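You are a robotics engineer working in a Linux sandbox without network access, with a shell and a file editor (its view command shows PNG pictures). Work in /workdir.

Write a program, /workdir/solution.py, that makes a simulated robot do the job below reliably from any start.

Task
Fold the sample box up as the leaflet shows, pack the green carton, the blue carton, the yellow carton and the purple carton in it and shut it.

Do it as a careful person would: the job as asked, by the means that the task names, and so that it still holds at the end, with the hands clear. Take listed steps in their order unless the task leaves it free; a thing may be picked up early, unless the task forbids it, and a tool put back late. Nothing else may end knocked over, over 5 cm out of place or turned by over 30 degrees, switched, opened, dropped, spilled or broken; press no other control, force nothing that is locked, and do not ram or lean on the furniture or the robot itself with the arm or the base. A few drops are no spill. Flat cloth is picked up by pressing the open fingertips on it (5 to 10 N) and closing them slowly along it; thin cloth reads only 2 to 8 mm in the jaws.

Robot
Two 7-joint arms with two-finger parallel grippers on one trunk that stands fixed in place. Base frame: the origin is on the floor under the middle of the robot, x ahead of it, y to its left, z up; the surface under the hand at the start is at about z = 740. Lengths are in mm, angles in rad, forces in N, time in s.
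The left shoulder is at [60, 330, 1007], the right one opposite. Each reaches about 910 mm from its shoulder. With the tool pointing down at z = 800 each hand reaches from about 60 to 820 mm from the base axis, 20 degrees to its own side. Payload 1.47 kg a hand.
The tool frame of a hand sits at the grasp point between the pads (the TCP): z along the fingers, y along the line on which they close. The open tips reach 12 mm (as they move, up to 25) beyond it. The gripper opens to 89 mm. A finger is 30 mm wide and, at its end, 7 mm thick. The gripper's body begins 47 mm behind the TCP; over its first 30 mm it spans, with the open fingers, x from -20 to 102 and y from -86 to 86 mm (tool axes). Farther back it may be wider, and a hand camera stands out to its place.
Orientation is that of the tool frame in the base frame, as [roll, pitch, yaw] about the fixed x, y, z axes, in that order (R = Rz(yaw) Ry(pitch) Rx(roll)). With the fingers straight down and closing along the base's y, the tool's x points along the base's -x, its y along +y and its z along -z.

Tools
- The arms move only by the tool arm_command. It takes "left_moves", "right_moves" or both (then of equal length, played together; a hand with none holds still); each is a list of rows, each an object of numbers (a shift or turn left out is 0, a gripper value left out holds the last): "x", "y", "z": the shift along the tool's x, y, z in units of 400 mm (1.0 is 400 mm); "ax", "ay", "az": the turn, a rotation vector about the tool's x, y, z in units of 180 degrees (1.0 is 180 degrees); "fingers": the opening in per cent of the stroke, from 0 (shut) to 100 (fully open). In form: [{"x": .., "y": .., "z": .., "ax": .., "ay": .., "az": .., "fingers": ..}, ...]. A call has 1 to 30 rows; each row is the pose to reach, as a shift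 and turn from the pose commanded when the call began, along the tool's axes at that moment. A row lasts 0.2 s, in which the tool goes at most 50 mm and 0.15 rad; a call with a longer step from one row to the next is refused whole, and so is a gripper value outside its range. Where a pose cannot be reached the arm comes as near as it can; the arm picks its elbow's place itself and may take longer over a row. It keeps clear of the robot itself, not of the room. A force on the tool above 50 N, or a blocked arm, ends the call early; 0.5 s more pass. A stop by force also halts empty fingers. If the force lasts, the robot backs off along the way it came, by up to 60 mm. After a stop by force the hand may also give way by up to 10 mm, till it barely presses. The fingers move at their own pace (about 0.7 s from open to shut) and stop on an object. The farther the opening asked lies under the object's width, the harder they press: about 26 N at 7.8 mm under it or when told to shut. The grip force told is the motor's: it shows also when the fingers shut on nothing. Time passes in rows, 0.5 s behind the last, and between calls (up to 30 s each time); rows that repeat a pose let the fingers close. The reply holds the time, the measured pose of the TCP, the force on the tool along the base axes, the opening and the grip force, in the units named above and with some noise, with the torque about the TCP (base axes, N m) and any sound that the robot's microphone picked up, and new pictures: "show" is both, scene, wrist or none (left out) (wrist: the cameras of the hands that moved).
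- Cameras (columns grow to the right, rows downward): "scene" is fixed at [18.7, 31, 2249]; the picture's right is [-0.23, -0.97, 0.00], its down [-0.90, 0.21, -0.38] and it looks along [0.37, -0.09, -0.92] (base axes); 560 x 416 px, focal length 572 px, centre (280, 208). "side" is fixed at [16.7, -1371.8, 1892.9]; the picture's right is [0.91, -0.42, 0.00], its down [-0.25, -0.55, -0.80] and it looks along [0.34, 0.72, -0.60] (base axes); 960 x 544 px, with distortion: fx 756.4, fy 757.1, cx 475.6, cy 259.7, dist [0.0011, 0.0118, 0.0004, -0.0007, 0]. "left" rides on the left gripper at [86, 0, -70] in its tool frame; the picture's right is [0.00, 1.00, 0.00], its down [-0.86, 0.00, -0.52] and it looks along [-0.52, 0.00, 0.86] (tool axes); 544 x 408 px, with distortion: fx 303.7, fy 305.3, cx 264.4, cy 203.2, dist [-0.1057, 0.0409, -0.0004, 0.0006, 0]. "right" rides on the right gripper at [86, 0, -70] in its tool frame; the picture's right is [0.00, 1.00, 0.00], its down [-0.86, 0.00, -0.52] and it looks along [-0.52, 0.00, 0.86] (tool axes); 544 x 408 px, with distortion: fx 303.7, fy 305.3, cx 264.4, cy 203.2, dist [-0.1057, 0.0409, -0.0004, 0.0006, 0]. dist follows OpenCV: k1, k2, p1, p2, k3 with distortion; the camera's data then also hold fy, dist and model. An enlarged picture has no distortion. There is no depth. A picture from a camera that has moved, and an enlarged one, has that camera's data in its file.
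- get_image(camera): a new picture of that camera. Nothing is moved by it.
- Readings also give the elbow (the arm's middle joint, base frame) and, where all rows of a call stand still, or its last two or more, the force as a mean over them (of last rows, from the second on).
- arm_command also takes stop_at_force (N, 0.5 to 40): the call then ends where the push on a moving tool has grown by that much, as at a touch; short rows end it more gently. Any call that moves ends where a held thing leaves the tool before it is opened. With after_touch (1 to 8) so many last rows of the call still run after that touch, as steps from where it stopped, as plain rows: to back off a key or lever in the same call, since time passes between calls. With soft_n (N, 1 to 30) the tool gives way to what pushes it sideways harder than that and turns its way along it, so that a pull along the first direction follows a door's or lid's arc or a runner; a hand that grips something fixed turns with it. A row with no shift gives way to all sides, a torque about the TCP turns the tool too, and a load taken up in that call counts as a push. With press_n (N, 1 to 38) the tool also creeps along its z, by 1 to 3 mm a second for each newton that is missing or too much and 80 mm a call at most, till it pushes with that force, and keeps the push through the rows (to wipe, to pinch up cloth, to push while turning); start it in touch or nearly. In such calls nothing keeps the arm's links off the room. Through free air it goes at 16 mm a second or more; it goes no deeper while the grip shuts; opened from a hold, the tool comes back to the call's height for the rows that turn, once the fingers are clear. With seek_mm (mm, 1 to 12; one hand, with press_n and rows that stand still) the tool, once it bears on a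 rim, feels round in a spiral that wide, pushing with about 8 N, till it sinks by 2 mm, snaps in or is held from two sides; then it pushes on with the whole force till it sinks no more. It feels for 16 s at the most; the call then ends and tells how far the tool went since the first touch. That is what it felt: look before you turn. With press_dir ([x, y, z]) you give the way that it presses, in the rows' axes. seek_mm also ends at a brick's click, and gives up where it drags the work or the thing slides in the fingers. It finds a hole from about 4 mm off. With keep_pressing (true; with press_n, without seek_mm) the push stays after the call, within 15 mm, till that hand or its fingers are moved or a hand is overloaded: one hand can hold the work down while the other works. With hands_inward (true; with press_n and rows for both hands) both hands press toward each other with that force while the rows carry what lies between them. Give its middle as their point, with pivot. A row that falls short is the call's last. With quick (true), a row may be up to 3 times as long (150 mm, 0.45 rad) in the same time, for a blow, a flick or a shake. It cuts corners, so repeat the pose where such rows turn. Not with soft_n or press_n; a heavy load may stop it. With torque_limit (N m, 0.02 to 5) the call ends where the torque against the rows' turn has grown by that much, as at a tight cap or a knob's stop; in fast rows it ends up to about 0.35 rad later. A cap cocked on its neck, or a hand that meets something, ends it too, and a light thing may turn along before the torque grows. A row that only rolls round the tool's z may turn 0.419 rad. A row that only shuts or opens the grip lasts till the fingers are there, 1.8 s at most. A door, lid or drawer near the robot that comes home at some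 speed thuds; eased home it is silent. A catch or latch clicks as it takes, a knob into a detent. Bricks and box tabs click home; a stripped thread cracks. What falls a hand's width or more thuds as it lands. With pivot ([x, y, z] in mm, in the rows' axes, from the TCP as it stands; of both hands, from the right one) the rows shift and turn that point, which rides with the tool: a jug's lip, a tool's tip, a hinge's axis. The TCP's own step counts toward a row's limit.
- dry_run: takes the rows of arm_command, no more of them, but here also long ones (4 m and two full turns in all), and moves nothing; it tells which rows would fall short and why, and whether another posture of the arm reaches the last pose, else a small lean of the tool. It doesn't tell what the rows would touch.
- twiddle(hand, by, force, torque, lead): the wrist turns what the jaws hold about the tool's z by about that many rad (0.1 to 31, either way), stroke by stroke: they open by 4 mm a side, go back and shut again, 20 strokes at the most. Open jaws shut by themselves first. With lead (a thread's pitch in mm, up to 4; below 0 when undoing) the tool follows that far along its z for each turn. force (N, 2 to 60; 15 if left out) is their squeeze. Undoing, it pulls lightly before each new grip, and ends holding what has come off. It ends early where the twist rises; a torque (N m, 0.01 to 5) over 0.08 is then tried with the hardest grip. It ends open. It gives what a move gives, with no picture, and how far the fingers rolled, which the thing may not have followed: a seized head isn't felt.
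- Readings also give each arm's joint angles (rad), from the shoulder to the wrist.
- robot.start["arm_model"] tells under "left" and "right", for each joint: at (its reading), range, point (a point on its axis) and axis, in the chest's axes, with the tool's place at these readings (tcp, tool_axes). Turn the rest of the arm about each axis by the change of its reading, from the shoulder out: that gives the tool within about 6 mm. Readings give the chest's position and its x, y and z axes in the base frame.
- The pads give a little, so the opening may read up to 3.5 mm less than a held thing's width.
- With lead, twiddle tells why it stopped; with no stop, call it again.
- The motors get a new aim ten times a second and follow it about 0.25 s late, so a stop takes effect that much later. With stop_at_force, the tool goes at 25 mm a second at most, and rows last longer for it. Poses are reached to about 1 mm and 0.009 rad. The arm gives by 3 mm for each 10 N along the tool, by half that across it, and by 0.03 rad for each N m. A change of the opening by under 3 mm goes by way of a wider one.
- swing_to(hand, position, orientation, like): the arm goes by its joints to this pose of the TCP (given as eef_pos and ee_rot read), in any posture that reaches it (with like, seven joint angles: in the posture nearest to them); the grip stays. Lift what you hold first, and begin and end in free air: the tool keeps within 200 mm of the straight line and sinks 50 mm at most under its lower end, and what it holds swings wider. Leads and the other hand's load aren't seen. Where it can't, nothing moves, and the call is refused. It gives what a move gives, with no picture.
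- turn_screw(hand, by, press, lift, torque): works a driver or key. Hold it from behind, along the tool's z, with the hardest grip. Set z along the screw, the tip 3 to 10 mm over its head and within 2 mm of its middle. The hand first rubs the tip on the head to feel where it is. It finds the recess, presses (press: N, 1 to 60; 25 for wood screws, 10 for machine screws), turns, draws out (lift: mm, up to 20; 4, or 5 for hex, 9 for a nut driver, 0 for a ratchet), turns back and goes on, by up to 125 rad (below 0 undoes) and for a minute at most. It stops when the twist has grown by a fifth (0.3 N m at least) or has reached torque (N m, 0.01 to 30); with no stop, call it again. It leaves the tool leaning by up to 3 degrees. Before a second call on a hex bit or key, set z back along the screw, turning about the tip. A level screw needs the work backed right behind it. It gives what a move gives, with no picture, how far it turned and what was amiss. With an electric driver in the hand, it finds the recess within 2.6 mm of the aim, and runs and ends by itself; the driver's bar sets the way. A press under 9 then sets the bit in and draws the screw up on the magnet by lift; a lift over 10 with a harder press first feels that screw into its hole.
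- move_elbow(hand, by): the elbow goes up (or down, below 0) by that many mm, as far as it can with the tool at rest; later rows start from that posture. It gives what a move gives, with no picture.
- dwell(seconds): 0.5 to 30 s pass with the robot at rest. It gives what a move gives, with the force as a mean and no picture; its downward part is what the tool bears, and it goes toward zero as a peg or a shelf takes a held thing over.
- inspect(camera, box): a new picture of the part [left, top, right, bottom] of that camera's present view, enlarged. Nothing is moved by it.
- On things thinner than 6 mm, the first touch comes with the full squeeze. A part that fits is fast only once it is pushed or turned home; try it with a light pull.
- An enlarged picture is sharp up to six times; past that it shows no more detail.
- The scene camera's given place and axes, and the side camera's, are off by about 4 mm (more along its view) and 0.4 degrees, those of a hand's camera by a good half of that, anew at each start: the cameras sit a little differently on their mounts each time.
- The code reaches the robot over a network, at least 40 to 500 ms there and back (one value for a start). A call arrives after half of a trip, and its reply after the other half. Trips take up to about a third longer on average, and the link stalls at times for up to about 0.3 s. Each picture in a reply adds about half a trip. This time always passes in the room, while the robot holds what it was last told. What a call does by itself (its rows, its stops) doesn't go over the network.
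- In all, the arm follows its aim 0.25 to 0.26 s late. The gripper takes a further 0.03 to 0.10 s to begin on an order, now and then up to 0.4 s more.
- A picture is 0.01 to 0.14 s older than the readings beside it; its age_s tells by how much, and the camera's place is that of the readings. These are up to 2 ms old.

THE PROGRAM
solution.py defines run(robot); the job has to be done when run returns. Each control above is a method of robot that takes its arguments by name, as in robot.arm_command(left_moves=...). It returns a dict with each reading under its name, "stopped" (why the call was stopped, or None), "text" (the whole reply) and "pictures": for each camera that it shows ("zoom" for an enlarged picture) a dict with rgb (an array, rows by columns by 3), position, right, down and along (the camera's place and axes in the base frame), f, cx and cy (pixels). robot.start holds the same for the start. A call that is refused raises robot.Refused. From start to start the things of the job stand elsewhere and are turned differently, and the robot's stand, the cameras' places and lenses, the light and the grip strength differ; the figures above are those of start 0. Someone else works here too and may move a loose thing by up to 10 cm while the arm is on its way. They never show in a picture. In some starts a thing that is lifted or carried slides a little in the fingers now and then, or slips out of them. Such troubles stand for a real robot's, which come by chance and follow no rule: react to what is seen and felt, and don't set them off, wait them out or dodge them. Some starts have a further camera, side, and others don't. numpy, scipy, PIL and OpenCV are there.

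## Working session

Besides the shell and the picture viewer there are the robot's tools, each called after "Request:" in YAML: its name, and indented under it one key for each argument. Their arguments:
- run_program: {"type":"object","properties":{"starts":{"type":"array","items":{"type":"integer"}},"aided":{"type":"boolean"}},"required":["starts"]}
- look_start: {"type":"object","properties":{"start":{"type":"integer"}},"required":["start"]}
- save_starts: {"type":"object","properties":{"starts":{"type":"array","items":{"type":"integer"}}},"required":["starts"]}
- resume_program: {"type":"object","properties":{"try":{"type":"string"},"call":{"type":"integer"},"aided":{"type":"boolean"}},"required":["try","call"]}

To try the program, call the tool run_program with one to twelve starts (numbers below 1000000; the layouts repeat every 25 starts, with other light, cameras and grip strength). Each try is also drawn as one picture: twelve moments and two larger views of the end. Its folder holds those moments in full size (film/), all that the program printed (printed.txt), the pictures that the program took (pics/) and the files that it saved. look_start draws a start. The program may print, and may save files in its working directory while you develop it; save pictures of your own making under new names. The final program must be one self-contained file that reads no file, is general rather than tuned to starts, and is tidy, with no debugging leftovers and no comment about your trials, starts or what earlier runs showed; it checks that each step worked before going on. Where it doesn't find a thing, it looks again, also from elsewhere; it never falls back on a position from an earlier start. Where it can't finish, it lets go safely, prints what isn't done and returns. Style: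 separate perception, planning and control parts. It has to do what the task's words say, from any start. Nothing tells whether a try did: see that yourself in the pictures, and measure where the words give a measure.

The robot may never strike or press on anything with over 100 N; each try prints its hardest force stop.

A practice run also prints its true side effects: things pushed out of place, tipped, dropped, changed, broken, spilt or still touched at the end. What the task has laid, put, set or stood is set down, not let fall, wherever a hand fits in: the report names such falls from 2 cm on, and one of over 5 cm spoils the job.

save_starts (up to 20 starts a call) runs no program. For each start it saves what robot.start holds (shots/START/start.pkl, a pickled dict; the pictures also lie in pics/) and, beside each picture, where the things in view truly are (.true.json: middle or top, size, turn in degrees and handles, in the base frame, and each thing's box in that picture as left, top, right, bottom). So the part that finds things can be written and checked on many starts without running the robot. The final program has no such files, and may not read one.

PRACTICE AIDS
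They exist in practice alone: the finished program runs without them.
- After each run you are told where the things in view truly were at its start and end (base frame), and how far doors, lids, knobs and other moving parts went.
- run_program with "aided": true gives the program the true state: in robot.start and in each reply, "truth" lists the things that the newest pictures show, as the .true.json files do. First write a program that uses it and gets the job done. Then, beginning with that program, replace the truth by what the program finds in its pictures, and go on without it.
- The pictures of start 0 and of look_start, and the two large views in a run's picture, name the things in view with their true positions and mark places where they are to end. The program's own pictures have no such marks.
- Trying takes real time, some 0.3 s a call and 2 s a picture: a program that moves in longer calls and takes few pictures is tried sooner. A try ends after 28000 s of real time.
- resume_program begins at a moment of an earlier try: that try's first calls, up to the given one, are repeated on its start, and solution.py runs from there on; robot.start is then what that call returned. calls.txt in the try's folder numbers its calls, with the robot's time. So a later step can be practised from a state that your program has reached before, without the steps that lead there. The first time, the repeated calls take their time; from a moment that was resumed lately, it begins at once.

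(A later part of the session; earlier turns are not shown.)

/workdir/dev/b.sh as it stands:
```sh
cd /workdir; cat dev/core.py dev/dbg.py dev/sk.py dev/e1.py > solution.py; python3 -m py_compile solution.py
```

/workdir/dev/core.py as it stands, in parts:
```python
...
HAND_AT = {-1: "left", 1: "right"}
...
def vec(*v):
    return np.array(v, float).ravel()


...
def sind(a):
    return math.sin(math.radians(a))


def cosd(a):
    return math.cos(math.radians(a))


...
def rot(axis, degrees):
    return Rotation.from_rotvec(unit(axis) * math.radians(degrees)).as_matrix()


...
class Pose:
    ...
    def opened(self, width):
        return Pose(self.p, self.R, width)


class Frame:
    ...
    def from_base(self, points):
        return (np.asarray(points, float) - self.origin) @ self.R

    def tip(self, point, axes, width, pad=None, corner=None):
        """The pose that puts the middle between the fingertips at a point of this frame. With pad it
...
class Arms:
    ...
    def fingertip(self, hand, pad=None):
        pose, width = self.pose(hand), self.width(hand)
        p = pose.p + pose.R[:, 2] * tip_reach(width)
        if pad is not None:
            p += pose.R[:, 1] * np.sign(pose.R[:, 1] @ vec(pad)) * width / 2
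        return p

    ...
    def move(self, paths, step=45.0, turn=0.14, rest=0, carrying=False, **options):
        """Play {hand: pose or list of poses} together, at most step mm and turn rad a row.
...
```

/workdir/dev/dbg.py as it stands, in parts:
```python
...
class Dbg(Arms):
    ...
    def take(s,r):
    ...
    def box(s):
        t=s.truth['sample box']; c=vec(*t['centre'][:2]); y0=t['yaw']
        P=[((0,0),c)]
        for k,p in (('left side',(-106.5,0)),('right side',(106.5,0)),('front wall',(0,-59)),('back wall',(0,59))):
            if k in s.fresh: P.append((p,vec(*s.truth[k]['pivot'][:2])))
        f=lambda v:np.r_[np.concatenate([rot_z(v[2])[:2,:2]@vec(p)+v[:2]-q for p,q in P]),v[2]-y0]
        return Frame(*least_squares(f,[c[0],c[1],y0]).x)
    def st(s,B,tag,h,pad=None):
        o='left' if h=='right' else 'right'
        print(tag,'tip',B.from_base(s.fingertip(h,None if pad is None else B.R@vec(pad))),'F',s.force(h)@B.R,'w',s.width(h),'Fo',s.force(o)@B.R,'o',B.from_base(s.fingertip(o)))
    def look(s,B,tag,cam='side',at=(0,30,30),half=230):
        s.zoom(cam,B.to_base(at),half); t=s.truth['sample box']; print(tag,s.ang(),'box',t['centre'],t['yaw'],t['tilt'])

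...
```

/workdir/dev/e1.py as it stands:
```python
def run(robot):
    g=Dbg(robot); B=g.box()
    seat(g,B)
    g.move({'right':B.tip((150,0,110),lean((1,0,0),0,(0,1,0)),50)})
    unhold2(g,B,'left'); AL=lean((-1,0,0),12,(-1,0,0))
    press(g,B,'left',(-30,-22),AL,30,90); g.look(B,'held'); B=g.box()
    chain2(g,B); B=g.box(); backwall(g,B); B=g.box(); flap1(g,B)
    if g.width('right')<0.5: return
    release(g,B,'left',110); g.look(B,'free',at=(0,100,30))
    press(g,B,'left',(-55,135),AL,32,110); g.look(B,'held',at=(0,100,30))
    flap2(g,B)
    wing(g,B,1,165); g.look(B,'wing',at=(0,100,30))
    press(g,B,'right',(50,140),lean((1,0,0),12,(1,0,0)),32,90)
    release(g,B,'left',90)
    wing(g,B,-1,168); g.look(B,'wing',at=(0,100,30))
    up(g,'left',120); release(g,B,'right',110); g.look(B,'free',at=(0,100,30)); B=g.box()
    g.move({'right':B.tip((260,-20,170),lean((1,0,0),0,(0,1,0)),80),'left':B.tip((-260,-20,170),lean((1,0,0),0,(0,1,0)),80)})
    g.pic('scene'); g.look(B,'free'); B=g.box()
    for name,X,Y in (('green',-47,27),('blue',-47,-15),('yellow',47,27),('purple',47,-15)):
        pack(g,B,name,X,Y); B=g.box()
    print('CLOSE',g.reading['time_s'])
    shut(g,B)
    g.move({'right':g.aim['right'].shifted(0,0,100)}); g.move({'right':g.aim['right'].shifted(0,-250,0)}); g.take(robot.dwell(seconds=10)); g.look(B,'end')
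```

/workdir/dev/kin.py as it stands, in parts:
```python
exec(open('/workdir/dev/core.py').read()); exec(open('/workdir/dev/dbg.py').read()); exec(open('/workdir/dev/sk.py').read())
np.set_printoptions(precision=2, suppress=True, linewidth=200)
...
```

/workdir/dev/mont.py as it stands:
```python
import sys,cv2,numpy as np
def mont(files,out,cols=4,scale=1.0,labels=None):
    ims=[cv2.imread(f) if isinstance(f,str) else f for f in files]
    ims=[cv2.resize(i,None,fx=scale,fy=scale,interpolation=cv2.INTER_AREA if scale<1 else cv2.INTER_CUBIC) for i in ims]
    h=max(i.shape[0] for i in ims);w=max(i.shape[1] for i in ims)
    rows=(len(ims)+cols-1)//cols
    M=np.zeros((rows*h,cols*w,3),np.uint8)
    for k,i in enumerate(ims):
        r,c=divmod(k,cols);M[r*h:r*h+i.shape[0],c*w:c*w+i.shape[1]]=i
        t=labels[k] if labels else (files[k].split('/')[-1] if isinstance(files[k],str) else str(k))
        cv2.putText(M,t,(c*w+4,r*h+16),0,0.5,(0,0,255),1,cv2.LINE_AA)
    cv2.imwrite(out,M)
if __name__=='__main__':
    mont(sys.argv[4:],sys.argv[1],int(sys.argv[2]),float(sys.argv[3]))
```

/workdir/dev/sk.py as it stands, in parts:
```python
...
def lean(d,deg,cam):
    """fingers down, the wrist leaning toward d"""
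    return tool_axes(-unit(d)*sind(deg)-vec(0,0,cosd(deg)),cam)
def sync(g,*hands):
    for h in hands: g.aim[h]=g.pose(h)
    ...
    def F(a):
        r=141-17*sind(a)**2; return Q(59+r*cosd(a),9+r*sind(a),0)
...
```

```bash
cd /workdir
cat >> dev/sk.py <<'E'
def flap2(g,B,X=70,final=128):
    h='right'; out=vec(0,1,0)
    T=lambda a,w=45,r=22,deg=6,x=35:B.tip((x,202.1+r*cosd(a)+1.5*sind(a),1.5+r*sind(a)-1.5*cosd(a)),lean(out,deg,(1,0,0)),w,out)
    g.move({h:g.aim[h].opened(14)})
    g.move({h:[T(90,15,8,0,X),T(90,30,14,0,X),T(90,45,18,0,X),T(90,45,18,6)]},step=15)
    g.move({h:[T(a) for a in np.linspace(100,final,4)]},step=8,rest=1)
    g.st(B,'over',h,out); g.look(B,' ',at=(0,200,20),half=150)
    g.move({h:[T(100,r=24),T(70,r=28),T(50,r=36),T(70,r=70)]},step=12); g.look(B,' rest',at=(0,200,20),half=150)
def lidpt(u,v,e): return vec(59-u*cosd(e)-v*sind(e),36.6+u*sind(e)-v*cosd(e))
def span(B,F,N,X=0,dy=0):
    d=F-N; w=np.linalg.norm(d); deg=math.degrees(math.atan2(d[1],d[0]))
    return B.tip((X,F[0]+dy,F[1]),lean((0,-1,0),deg,(1,0,0)),w,(0,1,0))
def shut(g,B,X=0):
    h='right'; out=vec(0,1,0)
    def T(a,p,dz=0): return B.tip((X,60.5+141*cosd(a)-p,1.5+141*sind(a)-14+dz),lean(out,6*max(0,1-a/50),(1,0,0)),76,out)
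    def U(e,r=88,w=76): F=lidpt(r,-1.5,e); return span(B,F,F-vec(w,0))
    g.move({h:[B.tip((150,120,170),lean(out,0,(1,0,0)),76),T(16,-26,110),T(16,-26)]},rest=1); sync(g,h)
    g.move({h:[T(16,7)]},step=6); g.st(B,'edge',h,out); g.look(B,' ',at=(0,100,80))
    g.move({h:[T(a,8*(1-a/150),-6*a/90) for a in (20,25,32,40,48,56,64,72,80,86)]},step=22,rest=1); g.st(B,'up',h,out); g.look(B,' ',at=(0,100,80))
    g.move({h:[U(e,r) for e,r in ((80,88),(70,88),(60,88),(50,86),(40,82),(30,78),(21,75))]},step=12,rest=1); g.st(B,'21',h,out); g.look(B,' ',at=(0,0,40),half=170)
    AL=lean((-1,0,0),30,(0,1,0)); S=lambda x,y,z:B.tip((x,y,z),AL,0,corner=(0,-1,0))
    print(g.move({'left':[S(-150,110,130),S(-40,85,50),S(12,72,14)]},rest=1)); sync(g,'left')
    print(g.move({'left':S(12,60.5,14)},step=4,rest=1)); g.st(B,'stop',h,out); g.look(B,' ',at=(0,0,40),half=170)
    def G(e,u,v=15): return span(B,lidpt(75,-1.5,e),lidpt(u,v,e))
    print(g.move({h:[G(21,150,0),G(21,135,15),G(21,122)]},step=8,rest=1)); g.st(B,'near',h,-out); g.look(B,' ',at=(0,0,40),half=170)
    u=100
    for i in range(3):
        print(g.move({h:G(21,u)},step=4,rest=2)); g.st(B,'push %.1f'%u,h,-out); g.look(B,' ',at=(0,0,40),half=170)
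        back=B.from_base(g.fingertip('left'))[1]-15-60.5
        err=B.from_base(g.fingertip(h,B.R@-out))[1]-back-lidpt(106,15,21)[0]; print('back',back,'err',err)
        if abs(err)<1: break
        u+=1.6*err
    for e in (15,11):
        print(g.move({h:G(e,u)},step=4,rest=1)); g.st(B,'down',h,-out); g.look(B,' ',at=(0,0,40),half=170)
    print(g.move({h:[G(11,u+8),G(11,125,8),U(11,80,60),U(11,88)]},step=5,rest=1)); g.st(B,'let',h,out); g.look(B,' ',at=(0,0,40),half=170)
    for e in (4,-2,-6):
        print(g.move({h:U(e)},step=4,rest=1)); g.st(B,str(e),h,out); g.look(B,' ',at=(0,0,40),half=170)
    g.take(g.robot.dwell(seconds=10))
    g.move({h:U(15)},step=4,rest=2); g.look(B,'off',at=(0,0,40),half=170)
    g.move({'left':[S(12,75,14),S(-60,90,100),S(-220,60,170)]},step=25); g.look(B,'off',at=(0,0,40),half=170)
E
sed -i 's/g.take(robot.dwell(seconds=10)); g.look(B,.end.)/g.take(robot.dwell(seconds=30)); g.look(B,"end",at=(0,0,20),half=150)/' dev/e1.py
sh dev/b.sh
```

```text
(no output)
```

Request:
resume_program:
  try: "023_start0"
  call: 97
  aided: true

```text
start 0: the program ran to its end; ended at 244 s after 33 calls; force stops 0; side effects: sb box is still touched; sb box lid is still touched; sb box flap is still touched; picture: runs/036_start0/film.png
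truly, at the start (base frame, mm): sample box middle [542.0, 40.0, 742.0], turned 166.0 degrees; green carton middle [721.0, 269.0, 750.0], turned -174.0 degrees; sample box inside top [541.0, 38.0, 743.0], turned 166.0 degrees; blue carton middle [690.0, 185.0, 750.0], turned -108.0 degrees; yellow carton middle [402.0, -325.0, 750.0], turned 160.0 degrees; purple carton middle [534.0, -446.0, 750.0], turned 95.0 degrees; sample box lid flap middle [490.0, -169.0, 742.0], turned to -0.0 degrees (shut 90.0, open 0.0); sample box right lid wing middle [394.0, -78.0, 742.0], turned to 0.0 degrees (shut 90.0, open 0.0); sample box lid middle [506.0, -104.0, 742.0], turned to 0.0 degrees (shut 90.0, open 0.0); sample box back wall middle [523.0, -35.0, 742.0], turned to -0.0 degrees (shut 90.0, open 0.0); sample box right back ear middle [403.0, -4.0, 742.0], turned to 0.0 degrees (shut 90.0, open 0.0); sample box left lid wing middle [616.0, -134.0, 742.0], turned to 0.0 degrees (shut 90.0, open 0.0); sample box left back ear middle [643.0, -64.0, 742.0], turned to 0.0 degrees (shut 90.0, open 0.0); sample box right side middle [421.0, 70.0, 742.0], turned to -0.0 degrees (shut 90.0, open 0.0); sample box left side middle [662.0, 10.0, 742.0], turned to -0.0 degrees (shut 90.0, open 0.0); sample box front wall middle [560.0, 114.0, 742.0], turned to -0.0 degrees (shut 90.0, open 0.0)
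truly, at the end (base frame, mm): sample box middle [450.0, -18.0, 741.0], turned -89.0 degrees; green carton middle [721.0, 269.0, 750.0], turned -174.0 degrees; sample box inside top [451.0, -18.0, 743.0], turned -89.0 degrees; blue carton middle [690.0, 185.0, 750.0], turned -108.0 degrees; yellow carton middle [402.0, -325.0, 750.0], turned 160.0 degrees; purple carton middle [534.0, -446.0, 750.0], turned 95.0 degrees; sample box inner wall middle [397.0, -19.0, 759.0], turned to 86.3 degrees (shut 90.0, open 0.0); sample box wall top middle [393.0, -19.0, 776.0], turned to 92.5 degrees (shut 90.0, open 0.0); sample box front wall middle [390.0, -19.0, 759.0], turned to 89.1 degrees (shut 90.0, open 0.0); sample box right lid wing middle [602.0, -131.0, 744.0], turned to -1.4 degrees (shut 90.0, open 0.0); sample box lid flap middle [665.0, -15.0, 748.0], turned to 0.4 degrees (shut 90.0, open 0.0); sample box left side middle [448.0, 88.0, 759.0], turned to 90.3 degrees (shut 90.0, open 0.0); sample box lid middle [598.0, -16.0, 744.0], turned to 3.0 degrees (shut 90.0, open 0.0); sample box left back ear middle [503.0, 69.0, 759.0], turned to 93.4 degrees (shut 90.0, open 0.0); sample box back wall middle [526.0, -17.0, 741.0], turned to 0.1 degrees (shut 90.0, open 0.0); sample box right front ear middle [395.0, -104.0, 759.0], turned to 89.4 degrees (shut 90.0, open 0.0)
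truly, parts that move: sample box lid flap turns from 90 (shut) to 0 (open) degrees: -0 at the start, -0 to 0.4 on the way, 0.4 at the end; sample box right lid wing turns from 90 (shut) to 0 (open) degrees: 0 at the start, -1.7 to 5.6 on the way, -1.4 at the end; sample box lid turns from 90 (shut) to 0 (open) degrees: 0 at the start, -0.1 to 71 on the way, 3 at the end; sample box back wall turns from 90 (shut) to 0 (open) degrees: -0 at the start, -0 to 35.6 on the way, 0.1 at the end; sample box right back ear turns from 90 (shut) to 0 (open) degrees: 0 at the start, 0 to 93.2 on the way, 93.1 at the end; sample box left lid wing turns from 90 (shut) to 0 (open) degrees: 0 at the start, 0 to 0 on the way, -0 at the end; sample box left back ear turns from 90 (shut) to 0 (open) degrees: 0 at the start, 0 to 93.5 on the way, 93.4 at the end; sample box right side turns from 90 (shut) to 0 (open) degrees: -0 at the start, -0 to 90.3 on the way, 90.3 at the end
   ! heard: click, click
seat tip [ 50.  -52.9  36.9] F [ 9.5 -9.2 30. ] w 0.0 Fo [-1.2 -4.  36.5] o [-34.4  20.3   3.1]
  lbe=94 ls=90 bw=0 wt=93 iw=86 fw=91 rs=90 rbe=93 lid=-0 llw=-0 box [450.0, -21.0, 741.0] -89.0 0
 seated lbe=94 ls=90 bw=0 wt=93 rfe=89 iw=86 fw=89 rs=90 rbe=93 lid=-0 box [450.0, -21.0, 741.0] -89.0 0
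hold tip [-30.1 -20.7   5.5] F [-5.4 -3.6 30.9] w 0.4 Fo [-0.6  0.4 -0.8] o [149.1  -0.4 109.8]
  n 32.8125 defl [ 6.4 -1.6 19.6] F [-3.7  5.3 30.9] q [0.745, 0.335, -0.052, 2.304, 0.449, 0.386, 1.878]
held lbe=94 ls=90 bw=0 wt=93 rfe=89 iw=86 fw=89 rs=90 rbe=93 lid=-0 box [451.0, -21.0, 741.0] -89.0 0
edge tip [126.4 186.2   0.9] F [3.2 8.  0. ] w 51.9 Fo [-3.8 -4.3 32.6] o [-30.1 -22.4   5.6]
 lifted lbe=93 ls=90 bw=36 wt=93 iw=86 fw=89 rbe=93 lid=57 rlw=2 lf=-0 box [449.0, -22.0, 741.0] -90.0 0
 rest lbe=93 ls=90 bw=14 wt=93 iw=86 fw=89 rs=90 rbe=93 lid=25 rlw=1 box [450.0, -22.0, 741.0] -90.0 0
behind tip [ 99.9 127.9  29.6] F [ 8.8 11.6 11.4] w 86.5 Fo [-4.9 -3.2 31. ] o [-31.6 -20.4   5.5]
  lbe=93 ls=90 bw=0 wt=93 iw=86 fw=89 rs=90 rbe=93 lid=71 rlw=6 box [452.0, -20.0, 741.0] -88.0 0
wall tip [107.6  92.1  54.3] F [19.3 21.1 14.5] w 86.5 Fo [-13.1 -14.7  40.7] o [-35.3 -27.6   5.2]
  lbe=93 ls=90 bw=35 wt=93 iw=86 fw=89 rs=90 rbe=93 lid=49 rlw=-2 box [440.0, -18.0, 741.0] -93.0 0
 rest lbe=93 ls=90 bw=13 wt=93 iw=86 fw=89 rs=90 rbe=93 lid=34 rlw=-2 box [449.0, -17.0, 741.0] -89.0 0
 upright lbe=93 ls=90 bw=13 wt=92 iw=86 fw=89 rs=90 rbe=93 lid=34 rlw=-2 box [449.0, -18.0, 741.0] -89.0 0
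pinch tip [ 70.5  61.2 131.2] F [-0.7  0.1  0.1] w 0.0 Fo [-7.2 -5.9 33.3] o [-28.  -19.9   5.2]
  lbe=93 ls=90 bw=13 wt=92 iw=86 fw=89 rs=90 rbe=93 lid=34 rlw=-1 box [449.0, -18.0, 741.0] -89.0 0
down tip [ 70.4 199.6   9.1] F [ 0.1  0.1 -0.1] w 0.0 Fo [-8.3 -4.1 33.8] o [-27.8 -19.8   5.2]
  lbe=93 ls=90 bw=0 wt=92 rfe=89 iw=86 fw=89 lid=3 rlw=-1 lf=0 box [449.0, -18.0, 741.0] -89.0 0
```

```bash
cd /workdir
cat >> dev/sk.py <<'E'
def chain3(g,B,s=1,push=9):
    h=HAND_AT[s]; out=vec(s*sind(12),cosd(12),0); cam=vec(s*cosd(12),-sind(12),0); r=134.5
    def Q(x,y,z,deg=0,side=0,w=50): return B.tip((s*x,y,z),rot((0,1,0),s*side)@lean(out,deg,cam),w,out,(-s,0,0))
    def T(a,p,dz=0): return Q(112-0.25*max(p,0),59+r*cosd(a)-p,r*sind(a)+dz,6*max(0,1-a/50),15*max(0,a-40)/42)
    g.move({h:[T(0,-9,90),T(0,-9,8)]},rest=1); sync(g,h)
    g.move({h:[T(0,-9,-1.5),T(0,push,-1.5)]},step=4,rest=2); g.st(B,'edge',h,out)
    P=lambda a:T(a,push*(1-a/100),-18*(a/90)**2)
    g.move({h:[P(a) for a in (1,3,6,10,15,20,26,32,38,44,50,58,66,74)]},step=20,rest=2); g.st(B,'lifted',h,out); g.look(B,' ',at=(0,100,80))
    W=lambda y,z,x=106:Q(x,y,z,0,15)
    g.move({h:[W(98,90,109),W(96,62,108)]},step=15,rest=1); g.st(B,'deep',h,out); g.look(B,' ',at=(0,100,80))
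    g.move({h:[W(80,64),W(62,70),W(44,73)]},step=8,rest=5); g.st(B,'wall',h,out); g.look(B,' ',at=(0,100,80))
    g.move({h:[W(70,76),W(100,85),W(130,90),W(130,110,180)]},step=30); g.look(B,' rest',at=(0,100,80))
E
sed -i 's/chain2(g,B); B=g.box(); backwall(g,B); B=g.box(); flap1(g,B)/chain3(g,B); B=g.box(); flap1(g,B)/' dev/e1.py
sh dev/b.sh
```

```text
(no output)
```

Request:
resume_program:
  try: "023_start0"
  call: 97
  aided: true

```text
start 0: the program ran to its end; ended at 485 s after 148 calls; force stops 0; side effects: sb box on the floor; sb pack on the floor; sb pack on the floor; picture: runs/037_start0/film.png
truly, at the start (base frame, mm): sample box middle [542.0, 40.0, 742.0], turned 166.0 degrees; green carton middle [721.0, 269.0, 750.0], turned -174.0 degrees; sample box inside top [541.0, 38.0, 743.0], turned 166.0 degrees; blue carton middle [690.0, 185.0, 750.0], turned -108.0 degrees; yellow carton middle [402.0, -325.0, 750.0], turned 160.0 degrees; purple carton middle [534.0, -446.0, 750.0], turned 95.0 degrees; sample box lid flap middle [490.0, -169.0, 742.0], turned to -0.0 degrees (shut 90.0, open 0.0); sample box right lid wing middle [394.0, -78.0, 742.0], turned to 0.0 degrees (shut 90.0, open 0.0); sample box lid middle [506.0, -104.0, 742.0], turned to 0.0 degrees (shut 90.0, open 0.0); sample box back wall middle [523.0, -35.0, 742.0], turned to -0.0 degrees (shut 90.0, open 0.0); sample box right back ear middle [403.0, -4.0, 742.0], turned to 0.0 degrees (shut 90.0, open 0.0); sample box left lid wing middle [616.0, -134.0, 742.0], turned to 0.0 degrees (shut 90.0, open 0.0); sample box left back ear middle [643.0, -64.0, 742.0], turned to 0.0 degrees (shut 90.0, open 0.0); sample box right side middle [421.0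, 70.0, 742.0], turned to -0.0 degrees (shut 90.0, open 0.0); sample box left side middle [662.0, 10.0, 742.0], turned to -0.0 degrees (shut 90.0, open 0.0); sample box front wall middle [560.0, 114.0, 742.0], turned to -0.0 degrees (shut 90.0, open 0.0)
truly, at the end (base frame, mm): 
truly, parts that move: sample box lid flap turns from 90 (shut) to 0 (open) degrees: -0 at the start, -12.2 to 111.3 on the way, 68.6 at the end; sample box right lid wing turns from 90 (shut) to 0 (open) degrees: 0 at the start, 0 to 156.3 on the way, 92.1 at the end; sample box lid turns from 90 (shut) to 0 (open) degrees: 0 at the start, -0.1 to 113.7 on the way, 90.5 at the end; sample box back wall turns from 90 (shut) to 0 (open) degrees: -0 at the start, -0.3 to 50.7 on the way, 11.5 at the end; sample box right back ear turns from 90 (shut) to 0 (open) degrees: 0 at the start, 0 to 122.4 on the way, 93.4 at the end; sample box left lid wing turns from 90 (shut) to 0 (open) degrees: 0 at the start, 0 to 161.5 on the way, 95.3 at the end; sample box left back ear turns from 90 (shut) to 0 (open) degrees: 0 at the start, 0 to 122.2 on the way, 93.6 at the end; sample box right side turns from 90 (shut) to 0 (open) degrees: -0 at the start, -0 to 90.3 on the way, 90.2 at the end
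.0, 741.0] -93.0 0
None
near tip [ -0.3 -60.7  66.1] F [-0.5  0.6  0.1] w 49.8 Fo [ 0.4 -0.1 -0.6] o [11.2 74.6 13.8]
  lbe=94 bw=27 wt=92 iw=86 fw=89 rbe=93 lid=72 llw=95 rlw=92 lf=60 box [352.0, -20.0, 741.0] -93.0 0
None
push 100.0 tip [ -0.  -40.4  58.1] F [0.8 0.  2. ] w 29.8 Fo [ 0.   0.  -0.1] o [11.2 74.6 13.9]
  lbe=94 bw=25 wt=92 iw=86 rs=90 rbe=93 lid=74 llw=95 rlw=92 lf=73 box [345.0, -20.0, 741.0] -92.0 0
back -0.8725444117009715 err 5.823697308201936
None
push 109.3 tip [ -0.8 -48.7  60.7] F [-0.8  1.5  1.2] w 37.6 Fo [ 0.3 -0.5  0.1] o [11.1 74.6 13.9]
  lbe=94 ls=90 bw=25 wt=92 iw=86 rbe=93 lid=71 llw=95 rlw=92 lf=69 box [345.0, -20.0, 741.0] -92.0 0
back -0.8766956435753599 err -2.445274705558738
None
push 105.4 tip [ -0.4 -45.5  59.7] F [-0.7  1.2  1.9] w 34.9 Fo [ 0.7 -0.8  0. ] o [11.2 74.7 13.9]
  lbe=94 ls=90 bw=25 wt=92 iw=86 rbe=93 lid=72 llw=95 rlw=92 lf=70 box [345.0, -20.0, 741.0] -92.0 0
back -0.7726306124842068 err 0.5596929947944886
None
down tip [ -0.2 -46.5  49.5] F [-1.5  0.2  2.6] w 34.9 Fo [-0.5 -0.2  0.8] o [11.1 74.6 13.9]
  lbe=94 bw=22 wt=92 iw=86 rs=90 rbe=93 lid=80 llw=95 rlw=92 lf=83 box [345.0, -20.0, 741.0] -92.0 0
None
down tip [ -0.1 -48.5  41.7] F [-0.3 -0.1  2.5] w 34.9 Fo [ 0.2 -0.2  0.2] o [11.2 74.7 13.9]
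  lbe=94 bw=20 wt=92 iw=86 fw=89 rbe=93 lid=86 llw=95 rlw=92 lf=91 box [345.0, -20.0, 741.0] -92.0 0
None
let tip [ -0.4 -25.3  55.4] F [-1.1  1.5  2.5] w 76.8 Fo [0.5 0.8 0.5] o [11.1 74.7 13.9]
  lbe=94 bw=25 wt=92 iw=86 fw=89 rbe=93 lid=86 llw=95 rlw=92 lf=69 box [345.0, -20.0, 741.0] -92.0 0
None
4 tip [ -0.6 -24.6  50.9] F [ 2.9  2.  17.2] w 76.4 Fo [0.2 0.8 0.2] o [11.1 74.5 14. ]
  lbe=95 bw=18 wt=92 iw=86 fw=89 rbe=96 lid=93 llw=95 rlw=92 lf=71 box [344.0, -20.0, 741.0] -92.0 0
None
-2 tip [ -1.8 -21.6  49.3] F [ 6.7  3.5 30.8] w 75.8 Fo [-0.4 -0.3  0.6] o [11.3 74.4 14. ]
  lbe=97 bw=14 wt=92 iw=86 fw=89 rbe=98 lid=96 llw=95 rlw=92 lf=76 box [344.0, -19.0, 741.0] -92.0 0
None
-6 tip [ -2.2 -24.2  39.5] F [ 2.3 -1.6 23.7] w 77.8 Fo [-0.   1.  -0.7] o [11.4 74.4 14. ]
  lbe=122 bw=-0 wt=92 iw=86 fw=89 rbe=122 lid=113 llw=103 rlw=103 lf=74 box [344.0, -18.0, 741.0] -92.0 0
off lbe=94 bw=11 wt=92 iw=86 fw=89 rbe=93 lid=91 llw=95 rlw=92 lf=69 box [340.0, -20.0, 740.0] -92.0 8
off lbe=94 bw=12 wt=92 iw=86 fw=89 rbe=93 lid=90 llw=95 rlw=92 lf=69 box [340.0, -20.0, 740.0] -92.0 7
   ! heard: thud, thud
end lbe=94 bw=12 wt=92 iw=86 fw=89 rbe=93 lid=90 llw=95 rlw=92 lf=69 box [340.0, -20.0, 740.0] -92.0 7
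```

```bash
cd /workdir; sed -n '5,36p;58,70p' runs/037_start0/printed.txt | cut -c1-170;  P=runs/037_start0/pics; python3 dev/mont.py dev/m1.png 3 0.5 $(ls $P/*zoom.png | sed -n '4,9p')
```

```text
hold tip [-29.2 -20.7   5.5] F [-5.5 -5.  28.5] w 0.4 Fo [-0.6  0.4 -0.8] o [149.5  -0.5 110.1]
  n 27.155172413793103 defl [ 5.7 -2.1 16.4] F [-5.1  5.4 28.5] q [0.737, 0.337, -0.045, 2.297, 0.454, 0.396, 1.874]
held lbe=94 ls=90 bw=0 wt=93 rfe=89 iw=86 fw=89 rs=90 rbe=93 lid=-0 box [451.0, -21.0, 741.0] -89.0 0
edge tip [127.8 186.4   0.7] F [2.4 6.7 0.5] w 51.4 Fo [-4.8 -3.7 27.1] o [-29.3 -22.2   5.6]
lifted tip [126.5  96.7 120.4] F [1.6 4.  7.9] w 51.4 Fo [-2.7 -5.4 29.2] o [-29.1 -22.2   5.3]
  lbe=93 ls=90 bw=50 wt=93 iw=86 fw=89 rbe=93 lid=27 rlw=2 lf=-0 box [450.0, -22.0, 741.0] -90.0 0
deep tip [121.8  94.6  58.3] F [1.4 0.6 2.4] w 51.4 Fo [-2.4 -4.1 26.4] o [-29.1 -22.1   5.3]
  lbe=93 ls=90 bw=21 wt=93 iw=86 fw=89 rs=90 rbe=93 lid=75 rlw=3 box [450.0, -22.0, 741.0] -90.0 0
wall tip [123.2  44.8  70.4] F [4.4 6.4 0.6] w 51.4 Fo [-1.8 -7.4 28.4] o [-28.1 -23.3   5.4]
  lbe=93 ls=90 bw=45 wt=93 iw=86 fw=89 rs=90 rbe=93 lid=73 rlw=15 box [447.0, -24.0, 741.0] -93.0 0
 rest lbe=93 ls=90 bw=17 wt=93 iw=86 fw=89 rs=90 rbe=93 lid=45 rlw=3 box [447.0, -24.0, 741.0] -93.0 0
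 upright lbe=93 ls=90 bw=32 wt=93 iw=86 fw=89 lid=72 llw=0 rlw=3 lf=-0 box [447.0, -24.0, 741.0] -93.0 0
pinch tip [ 69.7  63.1 132.4] F [1.5 1.2 0.5] w 3.2 Fo [-0.8 -5.5 27.7] o [-29.7 -20.5   5.7]
  lbe=93 ls=90 bw=32 wt=93 iw=86 fw=89 lid=72 llw=0 rlw=3 lf=-12 box [447.0, -24.0, 741.0] -93.0 0
down tip [ 69.7 202.8  10.8] F [-0.2  3.4  2.5] w 2.9 Fo [-1.4 -4.8 28.1] o [-29.7 -20.3   5.7]
  lbe=93 ls=90 bw=0 wt=93 rfe=89 iw=86 fw=89 lid=1 rlw=3 lf=89 box [448.0, -24.0, 741.0] -93.0 0
free lbe=93 ls=90 bw=7 wt=93 iw=86 fw=89 rbe=93 lid=6 rlw=3 lf=89 box [447.0, -24.0, 758.0] -93.0 13
hold tip [-54.4 136.    5.4] F [-3.9 -6.2 31.1] w 0.4 Fo [ 1.1  1.3 -1. ] o [ 70.  200.2   9.4]
  n 34.79611650485437 defl [ 6.2 -2.8 20.7] F [-6.   4.2 31.1] q [0.593, 0.654, -0.131, 1.758, 0.429, 0.665, 1.688]
held lbe=93 ls=90 bw=7 wt=93 iw=86 rbe=93 lid=7 llw=1 rlw=3 lf=89 box [447.0, -24.0, 760.0] -93.0 14
over tip [ 34.3 192.7  22.5] F [0.9 5.2 1.1] w 45.7 Fo [-2.6 -6.  30.3] o [-54.3 136.1   5.4]
  lbe=93 ls=90 bw=7 iw=86 rs=90 rbe=93 lid=7 llw=1 rlw=3 lf=111 box [447.0, -24.0, 760.0] -93.0 14
 rest lbe=93 ls=90 bw=7 wt=93 iw=86 rbe=93 lid=7 llw=1 rlw=3 lf=58 box [447.0, -24.0, 760.0] -93.0 14
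edge tip [128.5 155.1   0.7] F [12.6 -3.3  4.5] w 47.1 Fo [-2.7 -5.3 30.4] o [-54.3 136.3   5.4]
lift tip [109.7 155.6  24.8] F [ 6.8 -4.8  8.1] w 45.7 Fo [-3.  -4.7 29.8] o [-54.4 136.4   5.4]
over tip [ 80.4 156.2  11.9] F [ 2.2 -1.4  2.6] w 44.5 Fo [-2.5 -4.5 30.2] o [-54.4 136.6   5.4]
  lbe=93 ls=90 bw=7 iw=86 rs=90 rbe=93 lid=8 llw=1 rlw=156 lf=58 box [448.0, -24.0, 761.0] -93.0 15
wing lbe=93 ls=90 bw=7 iw=86 rs=90 rbe=93 lid=8 llw=1 rlw=92 lf=58 box [448.0, -24.0, 761.0] -93.0 15
hold tip [ 49.6 140.9   5.1] F [ 0.7 -8.1 32.3] w 0.0 Fo [-2.6 -3.2 28.9] o [-54.3 136.9   5.4]
  n 33.65258215962441 defl [ 6.5  2.1 19.7] F [-8.1 -0.3 32.3] q [-2.086, -0.777, 2.356, 1.808, 0.979, 0.878, 1.377]
edge tip [-128.4  156.     0.7] F [-13.4  -4.9   5.9] w 47.7 Fo [ 2.5 -7.6 32.1] o [ 49.5 141.3   5.1]
lift tip [-113.4  156.2   24.4] F [-9.5 -4.3  9.4] w 47.3 Fo [ 2.2 -7.5 32. ] o [ 49.7 141.4   5.1]
 weight [ 0.   0.1 -0.9]
 set tip [ 48.5 -15.5  13.2] F [-0.4  0.2 -0.5] w 70.1 Fo [-0.8  0.8 -0.2] o [-258.4  -19.2  172.4]
 packed lbe=93 ls=90 bw=8 wt=92 iw=86 fw=89 rs=90 rbe=93 llw=95 rlw=92 box [447.0, -25.0, 741.0] -92.0 0
  [ 49.1 -15.8  13. ]
CLOSE 395.8
edge tip [  0.4 190.   26.5] F [-0.5  1.7  0.8] w 76.8 Fo [-0.3 -0.2  0.4] o [-258.4  -19.2  172.4]
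  lbe=93 ls=90 bw=7 iw=86 rs=90 rbe=93 lid=17 llw=95 rlw=92 lf=61 box [445.0, -25.0, 741.0] -92.0 0
up tip [ -0.6  66.5 121.3] F [ 0.6  0.6 -0.4] w 76.1 Fo [-1.2  0.2 -0.5] o [-258.4  -19.2  172.4]
  lbe=93 bw=35 wt=92 iw=86 fw=89 rbe=93 lid=65 llw=95 rlw=92 lf=58 box [444.0, -24.0, 741.0] -92.0 0
21 tip [  0.3 -10.4  64.8] F [-0.1  1.   1.3] w 76.1 Fo [-0.1  0.5  0. ] o [-258.4  -19.2  172.4]
  lbe=94 bw=28 wt=92 iw=86 fw=89 rbe=93 lid=83 llw=95 rlw=92 lf=58 box [364.0, -20.0, 741.0] -93.0 0
None
None
```

View /workdir/dev/m1.png

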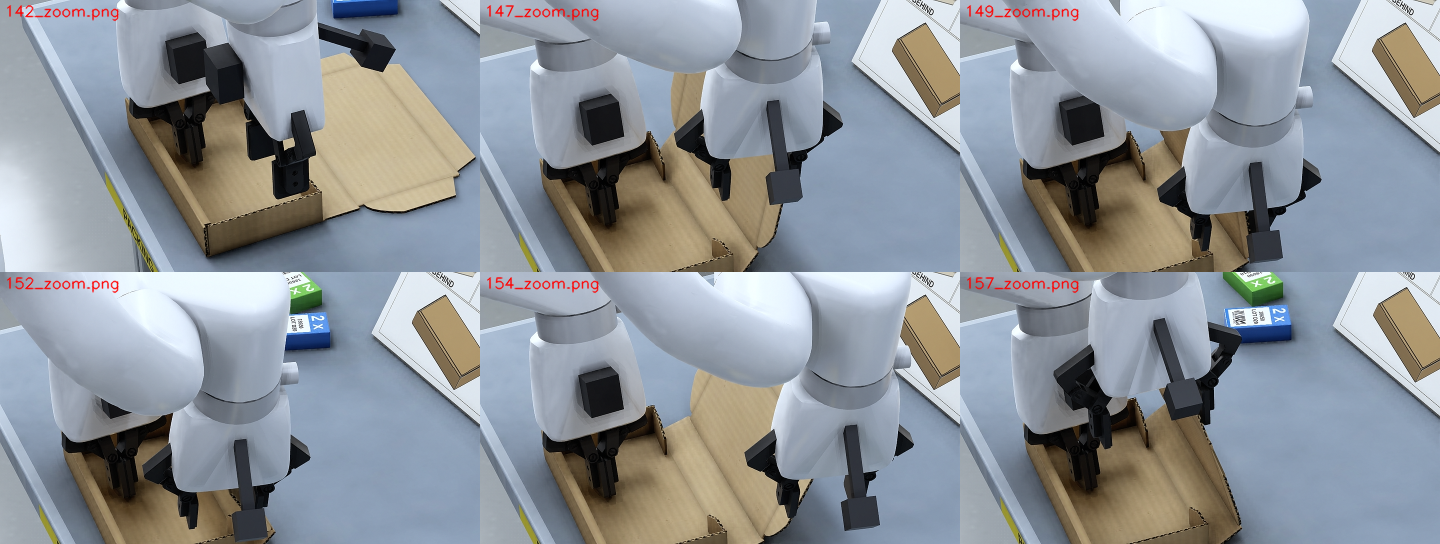

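```bash
cd /workdir
cat >> dev/sk.py <<'E'
def flap1(g,B,X=70):
    h='right'; out=vec(0,1,0)
    Q=lambda y,z,w,deg=0,x=X:B.tip((x,y,z),lean(-out,deg,(1,0,0)),w,out)
    g.move({h:[Q(222,140,85,0,170),Q(222,140,85),Q(222,72,85)]},rest=1); sync(g,h)
    g.move({h:[Q(y,z,85) for y,z in ((195,76),(172,92),(148,106),(120,118),(90,123),(62,124))]},step=25,rest=1); g.look(B,' upright',at=(0,100,80))
    g.move({h:[Q(62,124,w) for w in (60,40,20,8,0)]},rest=3); g.st(B,'pinch',h); g.look(B,' ',at=(0,100,80))
    print(g.move({h:Q(40,124,0,10)},step=3,rest=10,press_n=4,press_dir=[0,0,-1])); g.st(B,'pull',h); g.look(B,' ',at=(0,100,80)); sync(g,h)
    g.move({h:g.aim[h].opened(14)}); g.move({h:Q(62,132,40)},step=12,rest=1); sync(g,h); g.st(B,'open',h,out); g.look(B,' ',at=(0,100,80))
    g.move({h:[Q(62,132,w) for w in (40,20,8,0)]},rest=3); g.st(B,'pinch',h); g.look(B,' ',at=(0,100,80))
    def F(a):
        r=141-17*sind(a)**2; return Q(59+r*cosd(a),9+r*sind(a),0)
    g.move({h:[F(a) for a in np.linspace(88,0,9)[1:]]},step=30,rest=1); g.st(B,'down',h); g.look(B,' ',at=(0,130,30))
E
python3 - <<'E'
s=open('/workdir/dev/sk.py').read()
i=s.rindex('def shut(')
a,b=s[:i],s[i:]
b=b.replace("((80,88),(70,88),(60,88),(50,86),(40,82),(30,78),(21,75))]},step=12,rest=1); g.st(B,'21',h,out); g.look(B,' ',at=(0,0,40),half=170)","((80,86),(70,86),(60,86),(50,86),(40,86),(30,86),(21,86))]},step=12,rest=1); g.st(B,'21',h,out); g.look(B,' ',at=(0,0,40),half=170)\n    if abs(g.box().x-B.x)>8: return\n    B=g.box()")
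b=b.replace("lidpt(75,-1.5,e)","lidpt(70,-1.5,e)").replace("G(21,150,0),G(21,135,15)","G(21,146,0),G(21,135,15)")
open('/workdir/dev/sk.py','w').write(a+b)
E
sed -i 's/chain3(g,B); B=g.box(); flap1(g,B)/chain2(g,B); B=g.box(); flap1(g,B)/' dev/e1.py
sh dev/b.sh
```

```text
(no output)
```

Request:
resume_program:
  try: "023_start0"
  call: 97
  aided: true

```text
start 0: the program ran to its end; ended at 450 s after 123 calls; force stops 0; side effects: none; picture: runs/038_start0/film.png
truly, at the start (base frame, mm): sample box middle [542.0, 40.0, 742.0], turned 166.0 degrees; green carton middle [721.0, 269.0, 750.0], turned -174.0 degrees; sample box inside top [541.0, 38.0, 743.0], turned 166.0 degrees; blue carton middle [690.0, 185.0, 750.0], turned -108.0 degrees; yellow carton middle [402.0, -325.0, 750.0], turned 160.0 degrees; purple carton middle [534.0, -446.0, 750.0], turned 95.0 degrees; sample box lid flap middle [490.0, -169.0, 742.0], turned to -0.0 degrees (shut 90.0, open 0.0); sample box right lid wing middle [394.0, -78.0, 742.0], turned to 0.0 degrees (shut 90.0, open 0.0); sample box lid middle [506.0, -104.0, 742.0], turned to 0.0 degrees (shut 90.0, open 0.0); sample box back wall middle [523.0, -35.0, 742.0], turned to -0.0 degrees (shut 90.0, open 0.0); sample box right back ear middle [403.0, -4.0, 742.0], turned to 0.0 degrees (shut 90.0, open 0.0); sample box left lid wing middle [616.0, -134.0, 742.0], turned to 0.0 degrees (shut 90.0, open 0.0); sample box left back ear middle [643.0, -64.0, 742.0], turned to 0.0 degrees (shut 90.0, open 0.0); sample box right side middle [421.0, 70.0, 742.0], turned to -0.0 degrees (shut 90.0, open 0.0); sample box left side middle [662.0, 10.0, 742.0], turned to -0.0 degrees (shut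 90.0, open 0.0); sample box front wall middle [560.0, 114.0, 742.0], turned to -0.0 degrees (shut 90.0, open 0.0)
truly, at the end (base frame, mm): sample box middle [405.0, -21.0, 741.0], turned -90.0 degrees; green carton middle [433.0, 25.0, 753.0], turned -179.0 degrees; sample box inside top [407.0, -21.0, 743.0], turned -90.0 degrees; blue carton middle [388.0, 27.0, 753.0], turned -179.0 degrees; yellow carton middle [433.0, -67.0, 753.0], turned -180.0 degrees; purple carton middle [390.0, -69.0, 753.0], turned -180.0 degrees; sample box left lid wing middle [510.0, 81.0, 814.0], turned to 92.3 degrees (shut 90.0, open 0.0); sample box right lid wing middle [511.0, -122.0, 815.0], turned to 92.0 degrees (shut 90.0, open 0.0); sample box right side middle [406.0, -127.0, 759.0], turned to 90.2 degrees (shut 90.0, open 0.0); sample box left side middle [404.0, 85.0, 759.0], turned to 90.3 degrees (shut 90.0, open 0.0); sample box right front ear middle [350.0, -107.0, 759.0], turned to 89.4 degrees (shut 90.0, open 0.0); sample box left back ear middle [459.0, 66.0, 759.0], turned to 93.2 degrees (shut 90.0, open 0.0); sample box right back ear middle [460.0, -107.0, 759.0], turned to 93.4 degrees (shut 90.0, open 0.0); sample box lid flap middle [540.0, -20.0, 866.0], turned to 56.6 degrees (shut 90.0, open 0.0); sample box wall top middle [349.0, -21.0, 776.0], turned to 91.6 degrees (shut 90.0, open 0.0); sample box lid middle [520.0, -20.0, 807.0], turned to 31.7 degrees (shut 90.0, open 0.0)
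truly, parts that move: sample box lid flap turns from 90 (shut) to 0 (open) degrees: -0 at the start, -11.2 to 108.8 on the way, 56.6 at the end; sample box right lid wing turns from 90 (shut) to 0 (open) degrees: 0 at the start, 0 to 159.8 on the way, 92 at the end; sample box lid turns from 90 (shut) to 0 (open) degrees: 0 at the start, -0.1 to 67 on the way, 31.7 at the end; sample box back wall turns from 90 (shut) to 0 (open) degrees: -0 at the start, -0 to 69.6 on the way, 29.9 at the end; sample box right back ear turns from 90 (shut) to 0 (open) degrees: 0 at the start, 0 to 93.4 on the way, 93.4 at the end; sample box left lid wing turns from 90 (shut) to 0 (open) degrees: 0 at the start, 0 to 156.7 on the way, 92.3 at the end; sample box left back ear turns from 90 (shut) to 0 (open) degrees: 0 at the start, 0 to 93.5 on the way, 93.2 at the end; sample box right side turns from 90 (shut) to 0 (open) degrees: -0 at the start, -0 to 90.3 on the way, 90.2 at the end
, 0.97, 0.883, 1.351]
edge tip [-127.   156.4    0.5] F [-12.1  -3.8   4.9] w 47.1 Fo [ 1.6 -5.6 30.6] o [ 49.  140.3   5.6]
lift tip [-110.4  156.5   24.3] F [-8.1 -3.8  7.5] w 46.3 Fo [ 1.4 -5.6 31.6] o [ 49.1 140.2   5.6]
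over tip [-78.6 156.1  11.5] F [-0.9 -0.7  3. ] w 44.8 Fo [ 0.3 -5.5 31.1] o [ 49.1 140.5   5.6]
  lbe=93 ls=90 bw=9 iw=87 rs=90 rbe=93 lid=12 llw=157 rlw=94 lf=56 box [454.0, -23.0, 770.0] -91.0 21
wing lbe=93 ls=90 bw=9 rfe=89 rs=90 rbe=93 lid=12 llw=92 rlw=94 lf=56 box [454.0, -23.0, 770.0] -91.0 21
free lbe=93 ls=90 bw=10 wt=92 rs=90 rbe=93 lid=15 llw=92 rlw=94 lf=56 box [449.0, -23.0, 741.0] -90.0 0
free lbe=93 ls=90 wt=92 rfe=89 iw=87 fw=89 rs=90 rbe=93 llw=92 rlw=94 box [449.0, -23.0, 741.0] -90.0 0
green w 69.9
 weight [ 0.1 -0.1 -1.1]
 set tip [-46.2  27.9  12.5] F [ 0.2 -0.1 -0.7] w 69.9 Fo [0.  0.  1.2] o [260.2 -19.5 169.7]
 packed lbe=93 ls=90 bw=10 wt=92 iw=87 fw=89 rs=90 rbe=93 llw=92 rlw=94 box [449.0, -23.0, 741.0] -90.0 0
  [-46.3  27.   13. ]
blue w 69.6
 weight [ 0.3 -0.6 -1.2]
 set tip [-48.2 -15.8  11.9] F [-0.2 -0.2 -1.5] w 69.6 Fo [-0.1  1.3  0.5] o [259.9 -19.8 169.7]
 packed lbe=93 ls=90 bw=10 wt=92 iw=87 fw=89 rs=90 rbe=93 llw=92 rlw=94 box [449.0, -23.0, 741.0] -90.0 0
  [-48.2 -17.   13. ]
yellow w 69.7
 weight [ 0.6 -0.4 -2.1]
 set tip [46.4 27.5 12.6] F [-0.3  1.1  0.4] w 69.7 Fo [ 0.3 -0.6  0.8] o [-260.7  -21.   170.3]
 packed lbe=93 ls=90 bw=10 wt=92 iw=87 fw=89 rs=90 rbe=93 llw=92 rlw=94 box [449.0, -23.0, 741.0] -90.0 0
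  [46.8 26.  13. ]
purple w 69.9
 weight [-0.9  0.1 -1.1]
 set tip [ 46.3 -14.2  13.9] F [ 1.1 -1.9  7.4] w 69.9 Fo [ 0.1 -0.3  0. ] o [-260.7  -21.2  170.4]
 packed lbe=93 ls=90 bw=10 wt=92 iw=87 fw=89 rs=90 rbe=93 llw=92 rlw=94 box [453.0, -21.0, 741.0] -90.0 0
  [ 45.8 -12.   13. ]
CLOSE 400.7
edge tip [ -0.2 189.7  27.5] F [-0.1  3.1  0.8] w 76.7 Fo [ 0.   0.6 -1.3] o [-259.   -23.9  170.3]
  lbe=93 ls=90 bw=8 iw=87 rs=90 rbe=93 lid=16 llw=92 rlw=94 lf=60 box [452.0, -21.0, 741.0] -90.0 0
up tip [ -0.7  68.1 123.2] F [-0.3  0.2  0.2] w 76.4 Fo [-0.1  0.9  0.6] o [-259.   -23.9  170.3]
  lbe=93 bw=50 wt=92 iw=87 fw=89 rbe=93 lid=47 llw=92 rlw=94 lf=57 box [451.0, -21.0, 741.0] -90.0 0
21 tip [ -1.6 -17.8  72.8] F [-0.8  1.7  3.8] w 79.3 Fo [-0.2  0.8 -0.4] o [-259.   -23.9  170.3]
  lbe=93 ls=90 bw=70 wt=92 iw=87 fw=89 lid=67 llw=92 rlw=92 lf=57 box [406.0, -21.0, 741.0] -90.0 0
end lbe=93 ls=90 wt=92 rfe=89 rs=90 rbe=93 lid=32 llw=92 rlw=92 lf=57 box [405.0, -21.0, 741.0] -90.0 0
```

```bash
cd /workdir; sed -n '8,24p' runs/038_start0/printed.txt | cut -c1-170;  P=runs/038_start0/pics; python3 dev/mont.py dev/m1.png 3 0.5 $(ls $P/*zoom.png | sed -n '7,9p') $(ls $P/*zoom.png | tail -4 | head -3)
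```

```text
edge tip [126.4 186.4   0.8] F [ 2.7  8.  -0.6] w 52.0 Fo [-4.9 -5.5 30.1] o [-30.3 -22.2   5.2]
 lifted lbe=93 ls=90 bw=34 wt=92 iw=87 fw=89 rbe=93 lid=58 rlw=2 lf=-0 box [450.0, -22.0, 741.0] -90.0 0
 rest lbe=93 ls=90 bw=14 wt=92 iw=87 fw=89 rs=90 rbe=93 lid=26 rlw=1 box [450.0, -22.0, 741.0] -90.0 0
 upright lbe=93 ls=90 bw=46 wt=92 iw=87 fw=89 rbe=93 lid=56 rlw=1 lf=1 box [450.0, -23.0, 741.0] -90.0 0
pinch tip [ 69.3  64.1 125.9] F [-0.6  1.9  2.7] w 3.1 Fo [-2.7 -3.8 30. ] o [-30.1 -20.6   5.7]
  lbe=93 ls=90 bw=40 wt=92 iw=87 fw=89 rbe=93 lid=62 rlw=1 lf=-11 box [450.0, -23.0, 741.0] -90.0 0
None
pull tip [ 69.9  40.7 132.7] F [ 0.3  2.4 -2.8] w 3.1 Fo [-2.3 -3.5 28.1] o [-29.8 -20.5   5.7]
  lbe=93 ls=90 bw=67 wt=92 iw=87 fw=89 lid=41 llw=-0 rlw=1 lf=-7 box [450.0, -23.0, 741.0] -90.0 0
open tip [ 69.4  61.4 132.6] F [-0.4 -0.   0.5] w 40.5 Fo [-1.5 -2.8 27.7] o [-29.7 -20.4   5.7]
  lbe=93 ls=90 bw=53 wt=92 iw=87 fw=89 lid=49 llw=-0 rlw=1 lf=-1 box [450.0, -23.0, 741.0] -90.0 0
pinch tip [ 70.5  62.7 133.5] F [0.8 1.1 2.7] w 3.0 Fo [-2.2 -3.  29.1] o [-29.7 -20.4   5.7]
  lbe=93 ls=90 bw=52 wt=92 iw=87 fw=89 lid=48 llw=-0 rlw=1 lf=-9 box [450.0, -23.0, 741.0] -90.0 0
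down tip [ 69.8 202.6  12.2] F [-0.3  2.1  3.3] w 3.0 Fo [-2.5 -3.2 29.2] o [-29.8 -20.3   5.6]
  lbe=93 ls=90 bw=0 wt=92 rfe=89 iw=87 fw=89 lid=5 rlw=1 lf=84 box [451.0, -23.0, 741.0] -90.0 0
free lbe=93 ls=90 wt=92 rfe=89 iw=87 fw=89 rbe=93 lid=11 rlw=1 lf=85 box [450.0, -23.0, 760.0] -90.0 15
hold tip [-54.5 136.    6.5] F [-2.8 -5.6 29.2] w 0.4 Fo [ 0.3  1.9 -2. ] o [ 71.2 199.7   7.3]
```

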